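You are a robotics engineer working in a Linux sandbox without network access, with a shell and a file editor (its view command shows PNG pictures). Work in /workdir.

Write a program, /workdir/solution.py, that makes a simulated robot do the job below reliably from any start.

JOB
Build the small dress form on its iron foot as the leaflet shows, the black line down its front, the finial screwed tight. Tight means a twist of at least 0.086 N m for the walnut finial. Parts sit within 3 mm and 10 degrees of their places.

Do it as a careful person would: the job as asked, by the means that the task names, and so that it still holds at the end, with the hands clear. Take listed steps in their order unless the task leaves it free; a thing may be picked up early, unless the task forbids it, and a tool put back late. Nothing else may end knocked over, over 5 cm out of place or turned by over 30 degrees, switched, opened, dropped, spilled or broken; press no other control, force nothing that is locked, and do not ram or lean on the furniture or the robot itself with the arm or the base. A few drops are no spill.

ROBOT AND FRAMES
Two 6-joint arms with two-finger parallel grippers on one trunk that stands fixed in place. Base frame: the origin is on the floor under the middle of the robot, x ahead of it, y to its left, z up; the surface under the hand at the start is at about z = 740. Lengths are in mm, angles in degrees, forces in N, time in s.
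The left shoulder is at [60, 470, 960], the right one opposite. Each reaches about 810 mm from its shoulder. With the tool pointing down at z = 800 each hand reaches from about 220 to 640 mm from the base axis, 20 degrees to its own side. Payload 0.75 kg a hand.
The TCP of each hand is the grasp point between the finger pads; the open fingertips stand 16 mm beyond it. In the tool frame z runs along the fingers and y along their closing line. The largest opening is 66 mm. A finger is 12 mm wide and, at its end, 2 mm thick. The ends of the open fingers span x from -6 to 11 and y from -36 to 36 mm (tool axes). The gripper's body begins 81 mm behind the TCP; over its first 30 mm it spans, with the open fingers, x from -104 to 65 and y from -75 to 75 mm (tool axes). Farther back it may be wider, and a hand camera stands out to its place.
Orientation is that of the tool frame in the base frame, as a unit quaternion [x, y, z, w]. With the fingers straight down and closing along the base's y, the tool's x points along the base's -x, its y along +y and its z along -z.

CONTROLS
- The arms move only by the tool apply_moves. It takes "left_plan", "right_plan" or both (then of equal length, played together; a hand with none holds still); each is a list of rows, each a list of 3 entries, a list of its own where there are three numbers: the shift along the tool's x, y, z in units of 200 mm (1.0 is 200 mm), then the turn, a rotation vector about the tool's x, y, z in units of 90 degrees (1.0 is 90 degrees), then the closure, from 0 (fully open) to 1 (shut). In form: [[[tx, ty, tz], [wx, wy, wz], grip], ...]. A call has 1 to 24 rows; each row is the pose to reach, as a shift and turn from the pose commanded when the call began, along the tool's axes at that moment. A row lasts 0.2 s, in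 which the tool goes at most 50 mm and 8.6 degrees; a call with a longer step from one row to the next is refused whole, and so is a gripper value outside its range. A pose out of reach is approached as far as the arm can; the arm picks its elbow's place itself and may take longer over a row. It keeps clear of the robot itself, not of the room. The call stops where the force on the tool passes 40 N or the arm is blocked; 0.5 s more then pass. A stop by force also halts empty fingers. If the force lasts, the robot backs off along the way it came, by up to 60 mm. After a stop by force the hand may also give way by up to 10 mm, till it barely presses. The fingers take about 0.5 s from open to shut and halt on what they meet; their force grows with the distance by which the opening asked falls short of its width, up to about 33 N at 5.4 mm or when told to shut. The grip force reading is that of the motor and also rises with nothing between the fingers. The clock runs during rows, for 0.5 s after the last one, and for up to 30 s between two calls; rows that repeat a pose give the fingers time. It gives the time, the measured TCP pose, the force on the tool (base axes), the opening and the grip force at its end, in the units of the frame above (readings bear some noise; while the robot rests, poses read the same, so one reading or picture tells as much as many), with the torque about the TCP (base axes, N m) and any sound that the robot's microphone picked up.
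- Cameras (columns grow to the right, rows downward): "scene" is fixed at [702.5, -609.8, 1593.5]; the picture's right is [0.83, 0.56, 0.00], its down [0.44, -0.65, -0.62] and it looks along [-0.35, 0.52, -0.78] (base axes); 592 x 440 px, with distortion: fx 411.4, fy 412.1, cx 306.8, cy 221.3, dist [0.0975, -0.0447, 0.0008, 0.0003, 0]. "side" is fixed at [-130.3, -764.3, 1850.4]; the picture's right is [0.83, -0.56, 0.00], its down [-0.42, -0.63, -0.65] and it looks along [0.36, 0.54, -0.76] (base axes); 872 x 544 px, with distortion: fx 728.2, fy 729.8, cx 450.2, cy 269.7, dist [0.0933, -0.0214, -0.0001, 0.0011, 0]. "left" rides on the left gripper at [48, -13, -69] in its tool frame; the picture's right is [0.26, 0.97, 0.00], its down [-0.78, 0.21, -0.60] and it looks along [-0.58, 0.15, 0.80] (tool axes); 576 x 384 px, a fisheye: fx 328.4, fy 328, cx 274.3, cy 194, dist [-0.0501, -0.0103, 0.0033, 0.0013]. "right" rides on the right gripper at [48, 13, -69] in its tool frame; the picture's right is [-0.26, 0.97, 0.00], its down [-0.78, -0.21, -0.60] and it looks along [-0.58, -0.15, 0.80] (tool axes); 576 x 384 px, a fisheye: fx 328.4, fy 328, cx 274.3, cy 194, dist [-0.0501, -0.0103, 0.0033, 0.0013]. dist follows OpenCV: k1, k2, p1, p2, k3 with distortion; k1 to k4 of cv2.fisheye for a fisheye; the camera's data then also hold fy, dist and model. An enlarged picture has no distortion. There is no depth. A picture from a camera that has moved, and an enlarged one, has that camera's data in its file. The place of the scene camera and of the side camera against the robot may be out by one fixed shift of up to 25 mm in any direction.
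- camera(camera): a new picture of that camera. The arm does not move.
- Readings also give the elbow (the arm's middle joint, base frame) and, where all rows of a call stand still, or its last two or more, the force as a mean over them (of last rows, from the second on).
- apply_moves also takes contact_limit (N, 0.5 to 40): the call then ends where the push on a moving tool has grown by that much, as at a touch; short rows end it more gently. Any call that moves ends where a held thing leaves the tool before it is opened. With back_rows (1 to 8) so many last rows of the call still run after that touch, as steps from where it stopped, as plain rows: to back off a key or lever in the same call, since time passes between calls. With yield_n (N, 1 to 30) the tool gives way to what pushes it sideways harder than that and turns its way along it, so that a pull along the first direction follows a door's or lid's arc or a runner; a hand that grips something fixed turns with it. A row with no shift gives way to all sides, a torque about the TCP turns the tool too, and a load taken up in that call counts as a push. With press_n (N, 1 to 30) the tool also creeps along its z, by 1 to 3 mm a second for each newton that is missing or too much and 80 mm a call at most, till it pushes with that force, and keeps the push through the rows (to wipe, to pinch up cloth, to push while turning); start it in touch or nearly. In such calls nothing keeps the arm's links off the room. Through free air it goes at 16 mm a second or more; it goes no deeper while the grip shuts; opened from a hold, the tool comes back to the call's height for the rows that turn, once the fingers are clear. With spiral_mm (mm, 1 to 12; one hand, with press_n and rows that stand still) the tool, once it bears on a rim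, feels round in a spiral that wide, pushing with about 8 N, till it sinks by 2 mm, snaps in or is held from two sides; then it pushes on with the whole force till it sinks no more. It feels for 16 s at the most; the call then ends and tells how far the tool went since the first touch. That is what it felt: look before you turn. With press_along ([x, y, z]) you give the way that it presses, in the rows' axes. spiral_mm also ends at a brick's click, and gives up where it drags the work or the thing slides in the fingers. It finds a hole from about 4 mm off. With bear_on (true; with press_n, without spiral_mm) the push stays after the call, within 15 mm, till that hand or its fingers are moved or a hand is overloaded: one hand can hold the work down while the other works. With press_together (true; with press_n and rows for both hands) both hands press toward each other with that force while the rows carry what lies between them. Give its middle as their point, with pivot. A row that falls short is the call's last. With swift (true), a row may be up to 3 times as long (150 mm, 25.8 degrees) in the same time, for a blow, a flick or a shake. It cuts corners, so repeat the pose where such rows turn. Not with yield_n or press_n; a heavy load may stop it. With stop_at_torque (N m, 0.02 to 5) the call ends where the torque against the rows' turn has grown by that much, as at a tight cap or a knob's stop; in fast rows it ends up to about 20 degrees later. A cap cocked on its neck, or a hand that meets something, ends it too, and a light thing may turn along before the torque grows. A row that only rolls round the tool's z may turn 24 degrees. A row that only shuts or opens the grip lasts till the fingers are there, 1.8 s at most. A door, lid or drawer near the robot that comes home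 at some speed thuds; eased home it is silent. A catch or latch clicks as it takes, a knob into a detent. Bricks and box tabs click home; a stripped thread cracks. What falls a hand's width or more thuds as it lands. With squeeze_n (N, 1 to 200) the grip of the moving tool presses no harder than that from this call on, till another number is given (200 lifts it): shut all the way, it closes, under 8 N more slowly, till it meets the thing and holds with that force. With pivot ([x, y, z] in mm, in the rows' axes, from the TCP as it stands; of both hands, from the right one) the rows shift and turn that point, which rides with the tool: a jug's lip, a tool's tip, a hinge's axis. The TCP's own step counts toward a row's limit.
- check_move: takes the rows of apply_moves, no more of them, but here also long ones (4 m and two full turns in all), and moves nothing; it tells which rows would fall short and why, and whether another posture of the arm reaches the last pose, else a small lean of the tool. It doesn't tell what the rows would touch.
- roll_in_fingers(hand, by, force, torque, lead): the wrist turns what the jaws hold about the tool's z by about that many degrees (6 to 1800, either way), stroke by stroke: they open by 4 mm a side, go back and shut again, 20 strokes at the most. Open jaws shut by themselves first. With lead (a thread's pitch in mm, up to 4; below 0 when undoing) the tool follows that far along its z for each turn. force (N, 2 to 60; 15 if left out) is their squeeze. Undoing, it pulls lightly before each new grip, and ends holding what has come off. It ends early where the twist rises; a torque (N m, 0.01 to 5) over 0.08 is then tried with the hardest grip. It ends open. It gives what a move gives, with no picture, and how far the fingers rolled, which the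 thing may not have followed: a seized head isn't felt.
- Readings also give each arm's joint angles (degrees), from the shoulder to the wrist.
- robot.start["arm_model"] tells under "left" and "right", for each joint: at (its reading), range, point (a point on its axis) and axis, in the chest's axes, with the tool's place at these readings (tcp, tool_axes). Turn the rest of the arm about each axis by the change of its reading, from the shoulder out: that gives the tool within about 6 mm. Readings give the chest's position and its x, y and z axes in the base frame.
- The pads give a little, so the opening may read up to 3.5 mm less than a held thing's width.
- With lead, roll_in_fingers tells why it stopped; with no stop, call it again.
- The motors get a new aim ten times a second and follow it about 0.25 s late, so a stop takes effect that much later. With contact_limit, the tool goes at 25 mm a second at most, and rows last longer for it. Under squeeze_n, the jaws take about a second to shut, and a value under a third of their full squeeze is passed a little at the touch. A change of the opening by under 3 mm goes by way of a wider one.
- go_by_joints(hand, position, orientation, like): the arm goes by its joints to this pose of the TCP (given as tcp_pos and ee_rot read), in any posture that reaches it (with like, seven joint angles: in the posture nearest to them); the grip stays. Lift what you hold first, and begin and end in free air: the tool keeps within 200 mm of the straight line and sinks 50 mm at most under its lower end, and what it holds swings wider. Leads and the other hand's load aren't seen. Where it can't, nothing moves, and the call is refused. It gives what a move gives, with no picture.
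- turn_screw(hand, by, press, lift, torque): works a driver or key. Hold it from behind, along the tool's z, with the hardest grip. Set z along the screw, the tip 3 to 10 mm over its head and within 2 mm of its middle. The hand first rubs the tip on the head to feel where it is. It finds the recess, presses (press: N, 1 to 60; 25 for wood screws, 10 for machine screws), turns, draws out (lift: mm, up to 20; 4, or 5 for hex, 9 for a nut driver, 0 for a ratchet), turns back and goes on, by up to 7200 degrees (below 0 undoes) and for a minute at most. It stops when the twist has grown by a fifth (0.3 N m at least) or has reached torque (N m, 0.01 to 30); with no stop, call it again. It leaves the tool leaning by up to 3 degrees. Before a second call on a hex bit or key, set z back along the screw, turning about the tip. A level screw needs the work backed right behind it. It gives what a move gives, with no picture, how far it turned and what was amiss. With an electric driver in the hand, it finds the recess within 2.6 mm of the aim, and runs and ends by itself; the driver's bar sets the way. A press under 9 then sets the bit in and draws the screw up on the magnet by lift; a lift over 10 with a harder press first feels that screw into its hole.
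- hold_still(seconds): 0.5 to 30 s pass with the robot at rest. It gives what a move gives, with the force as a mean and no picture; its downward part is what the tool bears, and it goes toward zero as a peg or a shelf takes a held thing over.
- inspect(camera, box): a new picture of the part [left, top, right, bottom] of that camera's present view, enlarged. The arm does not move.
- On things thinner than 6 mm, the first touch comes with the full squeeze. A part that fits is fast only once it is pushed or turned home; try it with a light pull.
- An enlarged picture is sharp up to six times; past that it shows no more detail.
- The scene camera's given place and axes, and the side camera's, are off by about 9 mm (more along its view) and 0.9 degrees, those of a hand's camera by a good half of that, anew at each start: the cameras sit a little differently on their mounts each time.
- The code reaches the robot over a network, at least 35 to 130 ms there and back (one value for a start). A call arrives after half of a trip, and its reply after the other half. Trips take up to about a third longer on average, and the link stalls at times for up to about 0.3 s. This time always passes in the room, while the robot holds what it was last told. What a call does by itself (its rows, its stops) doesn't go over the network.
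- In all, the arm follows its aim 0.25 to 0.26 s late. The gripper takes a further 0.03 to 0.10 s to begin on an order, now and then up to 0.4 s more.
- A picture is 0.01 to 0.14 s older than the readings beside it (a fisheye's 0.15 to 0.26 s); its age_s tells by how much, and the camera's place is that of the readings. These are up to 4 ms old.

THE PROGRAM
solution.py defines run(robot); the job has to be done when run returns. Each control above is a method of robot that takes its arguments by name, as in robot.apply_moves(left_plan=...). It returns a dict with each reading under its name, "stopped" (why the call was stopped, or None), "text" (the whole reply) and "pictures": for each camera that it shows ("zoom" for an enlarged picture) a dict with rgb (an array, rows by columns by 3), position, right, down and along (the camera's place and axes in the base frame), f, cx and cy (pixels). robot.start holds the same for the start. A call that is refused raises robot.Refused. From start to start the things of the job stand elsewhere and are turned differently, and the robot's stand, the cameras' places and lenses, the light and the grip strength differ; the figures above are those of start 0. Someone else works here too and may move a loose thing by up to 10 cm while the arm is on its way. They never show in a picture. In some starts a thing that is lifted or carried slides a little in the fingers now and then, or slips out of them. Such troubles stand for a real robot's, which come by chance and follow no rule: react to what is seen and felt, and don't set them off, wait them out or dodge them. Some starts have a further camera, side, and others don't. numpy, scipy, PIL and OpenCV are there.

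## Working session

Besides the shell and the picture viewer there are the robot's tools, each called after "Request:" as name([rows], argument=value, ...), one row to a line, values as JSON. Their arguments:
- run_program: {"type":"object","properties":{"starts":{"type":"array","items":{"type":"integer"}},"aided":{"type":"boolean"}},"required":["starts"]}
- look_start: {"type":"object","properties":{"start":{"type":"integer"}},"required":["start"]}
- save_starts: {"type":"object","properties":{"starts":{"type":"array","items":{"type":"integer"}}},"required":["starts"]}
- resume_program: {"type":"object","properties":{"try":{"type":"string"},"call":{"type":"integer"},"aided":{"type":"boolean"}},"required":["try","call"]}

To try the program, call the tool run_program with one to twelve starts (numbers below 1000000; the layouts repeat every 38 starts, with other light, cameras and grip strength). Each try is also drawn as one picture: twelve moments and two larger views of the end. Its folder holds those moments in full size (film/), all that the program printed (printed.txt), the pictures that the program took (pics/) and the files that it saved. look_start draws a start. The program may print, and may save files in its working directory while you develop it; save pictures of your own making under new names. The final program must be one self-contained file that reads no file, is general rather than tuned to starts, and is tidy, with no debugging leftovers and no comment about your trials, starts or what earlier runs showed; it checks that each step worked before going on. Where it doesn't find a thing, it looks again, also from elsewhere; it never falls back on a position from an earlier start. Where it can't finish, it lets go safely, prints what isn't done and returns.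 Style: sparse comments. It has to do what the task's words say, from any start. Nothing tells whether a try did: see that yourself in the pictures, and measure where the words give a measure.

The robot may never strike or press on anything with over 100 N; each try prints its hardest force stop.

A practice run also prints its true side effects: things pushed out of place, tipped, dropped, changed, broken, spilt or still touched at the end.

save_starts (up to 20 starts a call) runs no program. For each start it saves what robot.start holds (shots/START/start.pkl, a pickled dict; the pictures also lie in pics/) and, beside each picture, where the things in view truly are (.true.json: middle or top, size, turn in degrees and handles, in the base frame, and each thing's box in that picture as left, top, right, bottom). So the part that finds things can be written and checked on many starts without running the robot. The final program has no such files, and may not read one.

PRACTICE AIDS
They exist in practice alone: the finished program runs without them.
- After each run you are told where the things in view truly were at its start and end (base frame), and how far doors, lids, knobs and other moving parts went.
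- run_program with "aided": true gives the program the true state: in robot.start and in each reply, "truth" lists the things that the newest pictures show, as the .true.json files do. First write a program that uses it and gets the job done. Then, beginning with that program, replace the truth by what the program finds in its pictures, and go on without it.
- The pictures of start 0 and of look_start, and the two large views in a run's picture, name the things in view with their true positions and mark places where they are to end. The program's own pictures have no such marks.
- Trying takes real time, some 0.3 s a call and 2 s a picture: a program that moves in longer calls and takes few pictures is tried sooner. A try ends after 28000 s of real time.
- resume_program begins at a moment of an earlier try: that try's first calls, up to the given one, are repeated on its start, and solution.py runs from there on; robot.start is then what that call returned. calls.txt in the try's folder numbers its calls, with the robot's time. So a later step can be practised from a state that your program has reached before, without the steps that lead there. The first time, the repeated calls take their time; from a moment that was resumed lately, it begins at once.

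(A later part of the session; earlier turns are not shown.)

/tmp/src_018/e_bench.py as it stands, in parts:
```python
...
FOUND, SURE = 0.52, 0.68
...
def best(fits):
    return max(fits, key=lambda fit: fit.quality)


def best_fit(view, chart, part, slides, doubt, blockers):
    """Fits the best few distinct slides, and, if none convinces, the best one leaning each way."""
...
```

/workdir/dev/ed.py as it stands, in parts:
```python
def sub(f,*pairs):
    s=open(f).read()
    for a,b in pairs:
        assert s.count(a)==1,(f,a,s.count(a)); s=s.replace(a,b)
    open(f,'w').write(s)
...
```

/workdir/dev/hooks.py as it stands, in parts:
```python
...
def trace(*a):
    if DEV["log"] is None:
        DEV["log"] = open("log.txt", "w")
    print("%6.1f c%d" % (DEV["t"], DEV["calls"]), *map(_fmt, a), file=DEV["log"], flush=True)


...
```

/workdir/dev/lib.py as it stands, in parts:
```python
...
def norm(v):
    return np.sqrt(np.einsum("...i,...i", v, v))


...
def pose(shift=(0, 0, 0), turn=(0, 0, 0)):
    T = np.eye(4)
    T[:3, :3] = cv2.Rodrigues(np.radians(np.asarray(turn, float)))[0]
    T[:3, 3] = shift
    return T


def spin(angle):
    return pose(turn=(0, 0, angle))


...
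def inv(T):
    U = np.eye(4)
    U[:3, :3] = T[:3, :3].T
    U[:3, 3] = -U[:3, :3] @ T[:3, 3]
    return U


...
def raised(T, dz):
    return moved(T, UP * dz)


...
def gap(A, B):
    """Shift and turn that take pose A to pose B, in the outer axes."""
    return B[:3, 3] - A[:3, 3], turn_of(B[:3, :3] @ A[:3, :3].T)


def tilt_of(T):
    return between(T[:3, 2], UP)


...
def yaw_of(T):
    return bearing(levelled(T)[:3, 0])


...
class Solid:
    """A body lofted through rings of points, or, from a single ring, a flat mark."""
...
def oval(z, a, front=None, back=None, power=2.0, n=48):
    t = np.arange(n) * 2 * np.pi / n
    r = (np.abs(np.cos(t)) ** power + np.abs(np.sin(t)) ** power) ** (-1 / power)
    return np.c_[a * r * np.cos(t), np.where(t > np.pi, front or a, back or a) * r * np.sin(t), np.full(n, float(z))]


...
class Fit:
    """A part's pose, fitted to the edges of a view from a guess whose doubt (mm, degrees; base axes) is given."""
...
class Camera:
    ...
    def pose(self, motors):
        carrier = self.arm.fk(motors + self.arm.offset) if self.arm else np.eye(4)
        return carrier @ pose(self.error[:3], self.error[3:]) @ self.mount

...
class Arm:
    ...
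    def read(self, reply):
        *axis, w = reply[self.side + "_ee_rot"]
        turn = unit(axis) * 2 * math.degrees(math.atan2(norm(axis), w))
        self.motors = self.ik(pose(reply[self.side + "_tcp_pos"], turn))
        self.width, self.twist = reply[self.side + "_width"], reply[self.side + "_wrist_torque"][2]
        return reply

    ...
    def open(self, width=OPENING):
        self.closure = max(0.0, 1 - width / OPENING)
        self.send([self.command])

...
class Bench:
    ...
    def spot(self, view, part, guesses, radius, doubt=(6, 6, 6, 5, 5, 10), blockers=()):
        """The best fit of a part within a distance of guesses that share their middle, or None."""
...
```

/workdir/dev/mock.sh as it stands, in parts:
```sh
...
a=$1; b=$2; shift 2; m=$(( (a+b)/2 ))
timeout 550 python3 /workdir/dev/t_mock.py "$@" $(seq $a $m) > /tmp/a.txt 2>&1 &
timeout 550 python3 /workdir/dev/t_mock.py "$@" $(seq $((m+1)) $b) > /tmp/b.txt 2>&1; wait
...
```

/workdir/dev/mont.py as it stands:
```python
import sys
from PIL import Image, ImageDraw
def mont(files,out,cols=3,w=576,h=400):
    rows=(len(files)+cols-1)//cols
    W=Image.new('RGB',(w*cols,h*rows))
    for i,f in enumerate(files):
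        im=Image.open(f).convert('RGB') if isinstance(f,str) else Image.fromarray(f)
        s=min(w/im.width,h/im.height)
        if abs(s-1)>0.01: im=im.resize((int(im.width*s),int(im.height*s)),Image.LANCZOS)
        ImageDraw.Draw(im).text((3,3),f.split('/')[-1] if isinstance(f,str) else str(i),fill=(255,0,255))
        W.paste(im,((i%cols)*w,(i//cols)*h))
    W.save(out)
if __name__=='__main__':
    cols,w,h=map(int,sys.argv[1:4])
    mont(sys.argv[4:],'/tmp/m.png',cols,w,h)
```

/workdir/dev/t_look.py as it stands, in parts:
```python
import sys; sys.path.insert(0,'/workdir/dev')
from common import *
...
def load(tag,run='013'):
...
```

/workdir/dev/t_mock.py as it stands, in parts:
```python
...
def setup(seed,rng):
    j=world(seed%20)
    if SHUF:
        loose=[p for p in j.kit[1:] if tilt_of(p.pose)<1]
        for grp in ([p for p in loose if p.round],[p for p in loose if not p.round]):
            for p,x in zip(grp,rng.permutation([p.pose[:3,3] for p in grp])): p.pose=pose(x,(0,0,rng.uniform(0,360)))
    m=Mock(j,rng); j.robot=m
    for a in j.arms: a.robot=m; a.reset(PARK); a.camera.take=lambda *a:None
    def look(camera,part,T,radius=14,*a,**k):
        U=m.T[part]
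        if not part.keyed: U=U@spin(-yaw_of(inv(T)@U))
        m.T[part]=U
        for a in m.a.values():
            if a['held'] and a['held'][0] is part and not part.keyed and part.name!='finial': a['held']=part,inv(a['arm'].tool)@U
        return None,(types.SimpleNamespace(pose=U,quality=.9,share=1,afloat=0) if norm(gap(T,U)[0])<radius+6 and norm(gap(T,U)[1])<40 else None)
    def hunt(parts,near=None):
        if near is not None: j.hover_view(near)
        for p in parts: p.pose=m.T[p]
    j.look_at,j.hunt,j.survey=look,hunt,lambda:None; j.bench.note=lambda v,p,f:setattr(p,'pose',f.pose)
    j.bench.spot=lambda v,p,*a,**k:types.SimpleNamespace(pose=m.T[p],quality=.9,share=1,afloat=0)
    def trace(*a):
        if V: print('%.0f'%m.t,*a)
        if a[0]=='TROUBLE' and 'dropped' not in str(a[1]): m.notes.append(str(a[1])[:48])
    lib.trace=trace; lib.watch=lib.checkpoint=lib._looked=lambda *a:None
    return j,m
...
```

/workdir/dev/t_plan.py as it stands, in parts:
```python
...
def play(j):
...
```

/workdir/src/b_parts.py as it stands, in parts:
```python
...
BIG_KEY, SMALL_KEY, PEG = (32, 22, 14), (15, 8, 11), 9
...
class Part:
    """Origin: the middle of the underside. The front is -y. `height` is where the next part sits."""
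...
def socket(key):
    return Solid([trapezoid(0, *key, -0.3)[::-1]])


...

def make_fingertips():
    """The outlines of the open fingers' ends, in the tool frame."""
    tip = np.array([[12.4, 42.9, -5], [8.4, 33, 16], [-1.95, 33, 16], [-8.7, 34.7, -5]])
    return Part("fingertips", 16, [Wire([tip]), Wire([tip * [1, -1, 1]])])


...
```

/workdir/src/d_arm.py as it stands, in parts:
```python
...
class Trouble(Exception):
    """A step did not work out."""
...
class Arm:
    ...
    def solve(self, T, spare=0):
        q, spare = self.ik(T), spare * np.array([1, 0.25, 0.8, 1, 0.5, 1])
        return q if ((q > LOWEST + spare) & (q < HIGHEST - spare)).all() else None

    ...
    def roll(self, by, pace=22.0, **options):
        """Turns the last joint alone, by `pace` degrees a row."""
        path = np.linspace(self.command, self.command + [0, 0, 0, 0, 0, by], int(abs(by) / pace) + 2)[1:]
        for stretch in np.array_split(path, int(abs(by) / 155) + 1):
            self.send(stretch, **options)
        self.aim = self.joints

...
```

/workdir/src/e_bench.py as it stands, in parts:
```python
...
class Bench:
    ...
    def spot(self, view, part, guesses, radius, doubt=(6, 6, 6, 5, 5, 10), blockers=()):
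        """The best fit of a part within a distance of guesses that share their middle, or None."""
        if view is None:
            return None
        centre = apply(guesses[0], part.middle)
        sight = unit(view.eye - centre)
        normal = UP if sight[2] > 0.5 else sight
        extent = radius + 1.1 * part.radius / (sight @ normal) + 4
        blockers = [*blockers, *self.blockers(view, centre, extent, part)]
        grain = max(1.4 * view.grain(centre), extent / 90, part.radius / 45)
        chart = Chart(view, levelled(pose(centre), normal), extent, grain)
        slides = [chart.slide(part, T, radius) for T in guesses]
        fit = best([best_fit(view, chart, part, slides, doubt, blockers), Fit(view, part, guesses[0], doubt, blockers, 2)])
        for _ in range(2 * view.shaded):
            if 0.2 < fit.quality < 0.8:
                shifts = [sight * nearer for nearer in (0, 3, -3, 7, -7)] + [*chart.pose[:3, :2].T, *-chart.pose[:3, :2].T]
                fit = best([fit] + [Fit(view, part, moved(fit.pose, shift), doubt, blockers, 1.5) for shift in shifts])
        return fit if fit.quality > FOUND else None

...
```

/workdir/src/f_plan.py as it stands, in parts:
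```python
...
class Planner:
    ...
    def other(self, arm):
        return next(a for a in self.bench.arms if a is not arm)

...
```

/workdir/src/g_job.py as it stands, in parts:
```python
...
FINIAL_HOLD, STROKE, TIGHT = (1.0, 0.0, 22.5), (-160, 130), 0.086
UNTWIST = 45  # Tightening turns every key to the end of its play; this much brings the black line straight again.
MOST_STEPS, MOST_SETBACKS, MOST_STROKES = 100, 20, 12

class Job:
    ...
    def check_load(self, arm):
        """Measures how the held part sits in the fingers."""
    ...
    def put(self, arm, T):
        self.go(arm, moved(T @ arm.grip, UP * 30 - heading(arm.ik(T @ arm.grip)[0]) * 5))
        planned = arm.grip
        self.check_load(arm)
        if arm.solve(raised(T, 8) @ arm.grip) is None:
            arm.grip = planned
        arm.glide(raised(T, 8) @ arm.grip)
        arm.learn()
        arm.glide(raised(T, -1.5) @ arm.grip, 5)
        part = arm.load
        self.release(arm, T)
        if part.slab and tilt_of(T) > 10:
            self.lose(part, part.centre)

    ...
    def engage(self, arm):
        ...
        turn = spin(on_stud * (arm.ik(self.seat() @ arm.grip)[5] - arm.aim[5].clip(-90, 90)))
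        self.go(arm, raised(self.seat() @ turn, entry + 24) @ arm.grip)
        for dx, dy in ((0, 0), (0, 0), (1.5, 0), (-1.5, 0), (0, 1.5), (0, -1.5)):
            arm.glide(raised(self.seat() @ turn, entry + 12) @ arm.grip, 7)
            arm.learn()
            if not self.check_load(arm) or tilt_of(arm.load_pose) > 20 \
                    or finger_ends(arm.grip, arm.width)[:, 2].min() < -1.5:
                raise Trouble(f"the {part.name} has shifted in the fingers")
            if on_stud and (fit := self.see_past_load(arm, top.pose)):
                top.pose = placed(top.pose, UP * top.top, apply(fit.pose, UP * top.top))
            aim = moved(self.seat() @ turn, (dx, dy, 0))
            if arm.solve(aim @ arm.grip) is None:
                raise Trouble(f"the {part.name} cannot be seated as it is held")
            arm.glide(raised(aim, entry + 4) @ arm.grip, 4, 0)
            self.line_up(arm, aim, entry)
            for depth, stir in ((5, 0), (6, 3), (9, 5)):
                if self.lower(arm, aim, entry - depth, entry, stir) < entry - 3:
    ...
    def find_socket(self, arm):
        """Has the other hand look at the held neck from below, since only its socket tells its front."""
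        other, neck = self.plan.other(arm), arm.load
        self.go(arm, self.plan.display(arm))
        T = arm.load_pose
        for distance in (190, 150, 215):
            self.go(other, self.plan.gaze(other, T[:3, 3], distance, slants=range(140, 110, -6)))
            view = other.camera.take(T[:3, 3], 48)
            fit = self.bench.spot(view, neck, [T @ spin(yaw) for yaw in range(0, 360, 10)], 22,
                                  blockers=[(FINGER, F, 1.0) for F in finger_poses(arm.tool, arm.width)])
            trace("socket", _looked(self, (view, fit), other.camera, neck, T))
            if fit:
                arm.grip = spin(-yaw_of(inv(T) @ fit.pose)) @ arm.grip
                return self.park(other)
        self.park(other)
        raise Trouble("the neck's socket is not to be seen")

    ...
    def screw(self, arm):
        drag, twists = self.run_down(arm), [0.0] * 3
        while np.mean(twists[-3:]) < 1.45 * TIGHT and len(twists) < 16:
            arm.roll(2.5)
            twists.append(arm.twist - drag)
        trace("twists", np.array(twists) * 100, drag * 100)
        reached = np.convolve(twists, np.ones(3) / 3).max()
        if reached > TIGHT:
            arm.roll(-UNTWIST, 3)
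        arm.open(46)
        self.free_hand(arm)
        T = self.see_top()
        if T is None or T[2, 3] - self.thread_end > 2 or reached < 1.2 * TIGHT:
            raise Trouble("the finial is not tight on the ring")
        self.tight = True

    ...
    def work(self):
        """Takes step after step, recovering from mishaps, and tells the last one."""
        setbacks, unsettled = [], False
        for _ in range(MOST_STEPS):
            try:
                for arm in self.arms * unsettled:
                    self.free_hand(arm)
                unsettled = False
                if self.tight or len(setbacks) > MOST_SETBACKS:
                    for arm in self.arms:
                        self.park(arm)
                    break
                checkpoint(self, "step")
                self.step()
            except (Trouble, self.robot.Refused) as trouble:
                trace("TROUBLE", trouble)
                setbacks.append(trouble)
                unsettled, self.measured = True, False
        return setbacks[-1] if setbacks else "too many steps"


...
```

View /tmp/m.png

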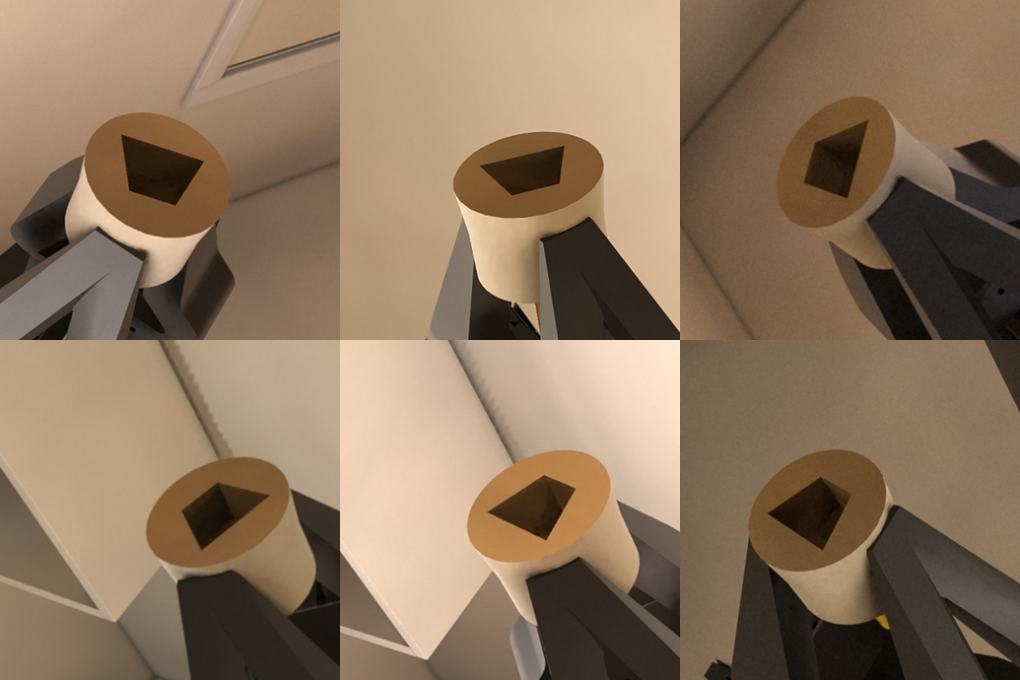

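```bash
cd /workdir; cat dev/t_look.py | head -20; cat > /tmp/e.py <<'E'
import sys; sys.path.insert(0,'/workdir/dev')
from ed import *
P,J,B,A='/workdir/src/f_plan.py','/workdir/src/g_job.py','/workdir/src/b_parts.py','/workdir/src/d_arm.py'
sub(B,('def make_fingertips','''def make_neck_underside():
    return Part("underside", 0, [Solid([oval(0, 13.55)[::-1]]), socket(SMALL_KEY)])


def make_fingertips'''))
sub(J,('other, neck = self.plan.other(arm), arm.load','other, underside = self.plan.other(arm), make_neck_underside()'),('self.bench.spot(view, neck, [T @','self.bench.spot(view, underside, [T @'),
('''other.camera, neck, T))
            if fit:''','''other.camera, underside, T))
            if fit and fit.quality > 0.8:'''),
('''        self.check_load(arm)
        if arm.solve(raised(T, 8)''','''        self.check_load(arm)
        shift, turn = gap(planned, arm.grip)
        if norm(shift) > 9 or norm(turn) > 10:
            raise Trouble(f"the {arm.load.name} has shifted in the fingers")
        if arm.solve(raised(T, 8)'''))
E
python3 /tmp/e.py; python3 dev/build.py dev/hooks.py
```

```text
import sys; sys.path.insert(0,'/workdir/dev')
from common import *
import lib,types
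lib.trace=lambda *a:0
def load(tag,run='013'):
    s,n=tag.split(':')[:2]; d=pickle.load(open('/workdir/runs/%s_start%s/v/%03d.pkl'%(run,s,int(n)),'rb'))
    if run=='013':
        F=d['fingers']; tool=F[0].copy(); tool[:3,3]=(F[0][:3,3]+F[1][:3,3])/2; side='left' if (inv(tool)@d['pose'])[0,0]>0 else 'right'
        d['pose']=tool@pickle.load(open('/workdir/dev/mounts013.pkl','rb'))[int(s),side]
    cam=types.SimpleNamespace(arm=None,pose=lambda m:d['pose']); v=View(dict(rgb=d['rgb'],f=d['f'],cx=d['centre'][0],cy=d['centre'][1]),cam,True); v.rgb=d['rgb']; v.blockers=[(FINGER,T,1.5) for T in d['fingers']]
    b=Bench([]); 
    for p,T in zip(b.kit,d['poses']): p.pose=T
    return d,v,b,next(p for p in b.kit if p.name==d['name'])
def fat(v,part,T,im=None):
    im=np.ascontiguousarray(v.rgb).copy() if im is None else im; p,px,_=v.outline(part,T,200)
    for x,y in np.round(px[v.clear(p)]).astype(int): im[y-1:y+1,x-1:x+1]=(0,255,255)
    return im
def redo(d,v,b,part):
    a=d['args'][0]; yaws=range(0,360,15) if part.keyed and part.round else (0,7,-7) if part.keyed else (0,)
    return b.spot(v,part,[d['T']@spin(y) for y in yaws],*(a or (14,)))
```

```bash
cd /workdir; cat > /tmp/g.py <<'E'
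import sys; sys.path.insert(0,'/workdir/dev'); sys.argv=sys.argv[:1]
exec(open('/workdir/dev/t_look.py').read().split('def redo')[0])
u=make_neck_underside()
for t in ('41:4','43:4','45:4','50:2','54:8','56:4'):
    d,v,b,p=load(t,'019'); T=d['T']
    f=b.spot(v,u,[T@spin(y) for y in range(0,360,10)],22)
    alt=max(Fit(v,u,f.pose@spin(y),[2]*6).quality for y in range(40,330,10))
    print(t,'%.2f alt %.2f'%(f.quality,alt),round(yaw_of(inv(T)@f.pose)),gap(T,f.pose)[0].round(1),tilt_of(f.pose))
E
python3 /tmp/g.py
```

```text
41:4 0.99 alt 0.82 -76 [-1.3  0.6  2.3] 0.9346967151791016
43:4 0.99 alt 0.83 -134 [-0.  -0.5  2.5] 0.37831459142070745
45:4 0.99 alt 0.84 146 [-0.2  1.8  3. ] 0.7699187378072204
50:2 0.99 alt 0.84 16 [1.7 3.9 3.3] 1.4664625708927206
54:8 0.99 alt 0.84 102 [0.5 2.4 0.5] 0.32948893609033103
56:4 0.98 alt 0.83 -135 [3.1 0.8 2.3] 1.4137840186624462
```

```bash
cd /workdir; for s in 5 9 12; do awk '/TAKE ring/{f=NR} {a[NR]=$0} END{for(i=f;i<=NR;i++) print a[i]}' runs/018_start$s/log.txt | grep -v "afloat\|closed\|twist \|put\|engaged" | sed 's/\[ */[/g; s/  */ /g; s/^ *[0-9.]* //' | cut -c1-110 | head -$((s==5?32:7)); echo; done; python3 dev/mont.py 3 400 400 $(for s in 1 3 10 18 19 40; do ls runs/018_start$s/v/*.jpg | tail -1; done)
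```

```text
c459 == TAKE ring right grip(z9 y78 l0 o53) [403.4 -32.4 749.6]
c462 look 75 right ring q0.95 s1.00 [-1.9 -2.1 0.1] [0.1 0.1 0.2]
c469 look 76 right ring q0.96 s0.75 [-0.1 -0.2 -0.5] [0.1 0. 0.1]
c470 look 77 right neck q0.68 s0.51 [-0.5 0.3 2.7] [0.1 -0.1 0.1]
c473 lower 15.0 0 [-0.3 0.3 13.3] [-0.6 1.1 0.1]
c474 look 78 right ring q0.98 s0.75 [0. -0. -0.] [-0. 0. 0.4]
c476 lower -1 0.0 [-0.2 0.2 -1.9] [-0.3 0.6 0.1]
c477 lower -9 0.0 [0.4 0.4 -2.4] [-0.3 0.6 0.1]
c482 look 79 right ring q0.90 s1.00 [-1. -0.1 -2. ] [0.1 0.1 0.2]
c482 SEATED ring [-1. -0.1 -2. ] [0.1 0.1 0.2]
c482 == TAKE finial right grip(z16 y414 l12 o49) [390.5 38.7 749.7]
c484 look 80 right finial q0.83 s1.00 [-1.2 -0.6 -1.4] [0.6 -1.2 -1.1]
c490 look 81 right finial q0.73 s0.66 [0.1 -0.1 0.4] [-0. 0. -0.]
c495 == TAKE finial right grip(z15 y422 l0 o49) [403.5 -11.9 749.6]
c497 look 82 right finial q0.80 s1.00 [-1.7 0.7 -1.2] [0.4 0.2 -1.2]
c504 look 83 right finial q0.77 s0.67 [0.6 0.4 -0.3] [-0. 0. -0.]
c505 look 84 right ring q0.95 s0.66 [0.1 -0. 0.1] [-0. 0. -0.]
c508 lower 5 0 [1. 1.1 5.6] [-0.5 0.9 0.2]
c509 look 85 right finial q0.75 s0.67 [-0.1 -0. 0.1] [-0. 0. 0.]
c510 lower 3 0.0 [0.8 0.8 5.5] [-0.7 1.1 0.2]
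c516 look 86 right finial q0.80 s1.00 [-0.7 -0.4 -0.5] [0.5 -1. 0.3]
c525 look 87 right finial q0.82 s1.00 [-0.4 -0.9 -0.2] [0.3 1. 0.1]
c534 look 88 right finial q0.81 s1.00 [0.7 -1.5 -1.3] [-1.9 -0.3 -0.4]
c544 look 89 right finial q0.78 s1.00 [-0.3 -0.2 -0.5] [0.1 0.4 -0.7]
c553 look 90 right finial q0.80 s1.00 [0. -0.3 -0.9] [-2.4 0.1 -2.4]
c562 look 91 right finial q0.81 s1.00 [0.3 0.1 -1. ] [-0.1 -1.3 -0.3]
c572 look 92 right finial q0.74 s1.00 [0.3 -0.4 -0.8] [0.2 -0.3 -0.3]
c581 look 93 right finial q0.83 s1.00 [-0. -0.8 -0.6] [-1.2 -1.4 -1.1]
c584 STOPPED apply_moves stopped in row 15 (right hand): the torque grew by the amount asked; the commanded po
c593 twists [0. 0. 0. 8. 8. 11. 11. 11. 11. 12. 13. 17.] 4.0
c599 look 94 right finial q0.88 s1.00 [-1.2 -1.1 -1.3] [-0.3 -1.2 -1.1]
c600 END cpu 41 wall 1363

c413 == TAKE ring left grip(z9 y270 l0 o53) [610.5 323.1 750.6]
c416 look 68 left ring q0.85 s1.00 [-0.8 -1.5 -0.8] [-0.2 0.2 0.4]
c424 look 69 left ring q0.97 s0.76 [0.3 0. -0.1] [0.3 0.4 -0.1]
c425 look 70 left neck q0.81 s0.67 [-0.9 1. 2.7] [0. -0. 0.]
c428 lower 15.0 0 [1.6 -0.6 13.7] [0.7 1.5 0.1]
c429 look 71 left ring q0.99 s0.76 [-0. -0. -0.] [-0. 0.1 -0. ]
c431 lower -1 0.0 [-0.6 0.4 -2.4] [0.5 1.3 0.1]

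c387 == TAKE ring right grip(z9 y375 l0 o53) [577.9 -348.9 750.4]
c389 look 64 right ring q0.98 s1.00 [0. 0.3 -1. ] [0.2 0.1 0.1]
c397 look 65 right ring q0.94 s0.75 [1. 0.7 0.5] [-0.1 0.3 0.5]
c398 look 66 right neck q0.75 s0.64 [-0.7 -0.3 2.7] [0.2 -0. -0. ]
c401 lower 15.0 0 [1.6 1.5 15. ] [-0.5 0.9 -0.3]
c402 look 67 right ring q0.96 s0.75 [0. 0. -0.] [0. -0. 0.4]
c404 lower -1 0.0 [0.1 0.5 -2.2] [-0.5 0.9 0.1]
```

View /tmp/m.png

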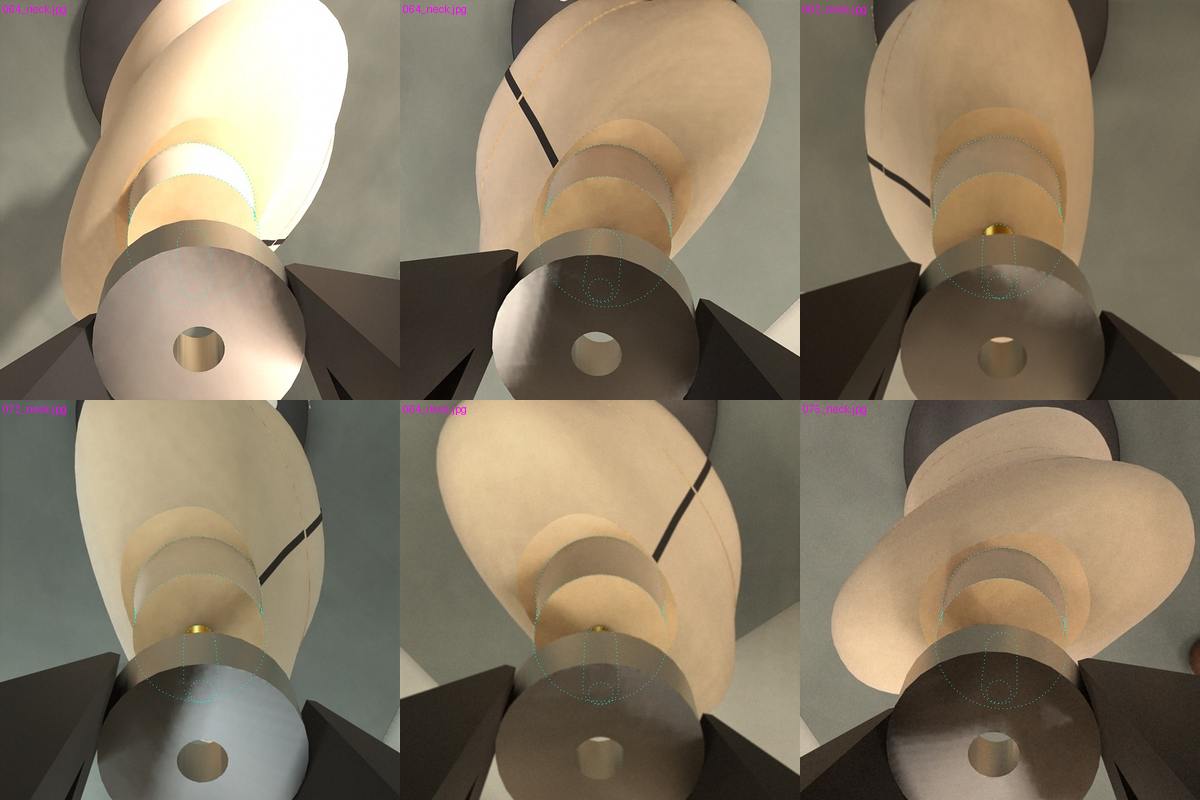

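```bash
cd /workdir; cat > /tmp/e.py <<'E'
import sys; sys.path.insert(0,'/workdir/dev')
from ed import *
P,J,B,A,E='/workdir/src/f_plan.py','/workdir/src/g_job.py','/workdir/src/b_parts.py','/workdir/src/d_arm.py','/workdir/src/e_bench.py'
sub(J,('if on_stud and (fit := self.see_past_load','if part.name == "finial" and (fit := self.see_past_load'),
('''            trace("socket", _looked''','''            fit = fit and best(Fit(view, underside, fit.pose @ spin(yaw), [2] * 6) for yaw in range(0, 360, 15))
            trace("socket", _looked'''),('if fit and fit.quality > 0.8:','if fit and fit.quality > SURE:'),
('''UNTWIST = 45  # Tightening turns every key to the end of its play; this much brings the black line straight again.
''','''# Tightening turns every key to the end of its play. Rocking within that play brings the black line straight again.
UNTWIST = (-56, 28, -21, 14, -7, 2)
'''),
('''        if reached > TIGHT:
            arm.roll(-UNTWIST, 3)
''','''        for turn in UNTWIST if reached > TIGHT else ():
            arm.roll(turn, 4)
'''),
('MOST_STEPS, MOST_SETBACKS, MOST_STROKES = 100, 20, 12','MOST_STEPS, MOST_SETBACKS, MOST_STROKES = 100, 12, 12'),
('len(setbacks) > MOST_SETBACKS','setbacks.count(self.built) > MOST_SETBACKS'),
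('setbacks, unsettled = [], False','setbacks, reason, unsettled = [], "too many steps", False'),
('''                setbacks.append(trouble)
                unsettled, self.measured = True, False
        return setbacks[-1] if setbacks else "too many steps"''','''                setbacks.append(self.built)
                reason, unsettled, self.measured = trouble, True, False
        return reason'''))
sub(E,('''        fit = best([best_fit(view, chart, part, slides, doubt, blockers), Fit(view, part, guesses[0], doubt, blockers, 2)])
        for _ in range(2 * view.shaded):
            if 0.2 < fit.quality < 0.8:
                shifts = [sight * nearer for nearer in (0, 3, -3, 7, -7)] + [*chart.pose[:3, :2].T, *-chart.pose[:3, :2].T]
''','''        fit = best([best_fit(view, chart, part, slides, doubt, blockers),
                    Fit(view, part, guesses[0], doubt, blockers, 2)])
        shifts = [sight * nearer for nearer in (0, 3, -3, 7, -7)] + [*chart.pose[:3, :2].T, *-chart.pose[:3, :2].T]
        for _ in range(2):
            if view.shaded and doubt[2] > 1 and 0.2 < fit.quality < 0.8:
'''))
E
python3 /tmp/e.py; python3 dev/build.py dev/hooks.py; python3 - <<'E'
import sys; sys.path.insert(0,'/workdir/dev')
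from ed import *
sub('/workdir/dev/t_mock.py',("SimpleNamespace(pose=m.T[p],quality=.9,share=1,afloat=0)","SimpleNamespace(pose=m.T.get(p,m.T[j.kit[10]]),quality=.9,share=1,afloat=0); lib.Fit=lambda v,p,T,d:types.SimpleNamespace(pose=T,quality=.9)"))
E
time (dev/mock.sh 0 19 | head -30 | tr '\n' '|')
```

```text
0 built 13 True t 647 |1 built 13 True t 682 |2 built 13 True t 730 |3 built 13 True t 711 |4 built 13 True t 725 the ring has shifted in the fingers|5 built 13 True t 764 |6 built 13 True t 670 |7 built 13 True t 762 |8 built 13 True t 724 the column has shifted in the fingers|9 built 13 True t 737 the neck has shifted in the fingers|10 built 13 True t 669 |11 built 13 True t 726 |12 built 13 True t 739 |13 built 13 True t 676 |14 built 13 True t 683 |15 built 13 True t 711 |16 built 13 True t 725 |17 built 13 True t 737 |18 built 13 True t 741 |19 built 13 True t 728 |
real	1m34.831s
user	3m7.705s
sys	0m0.251s
```

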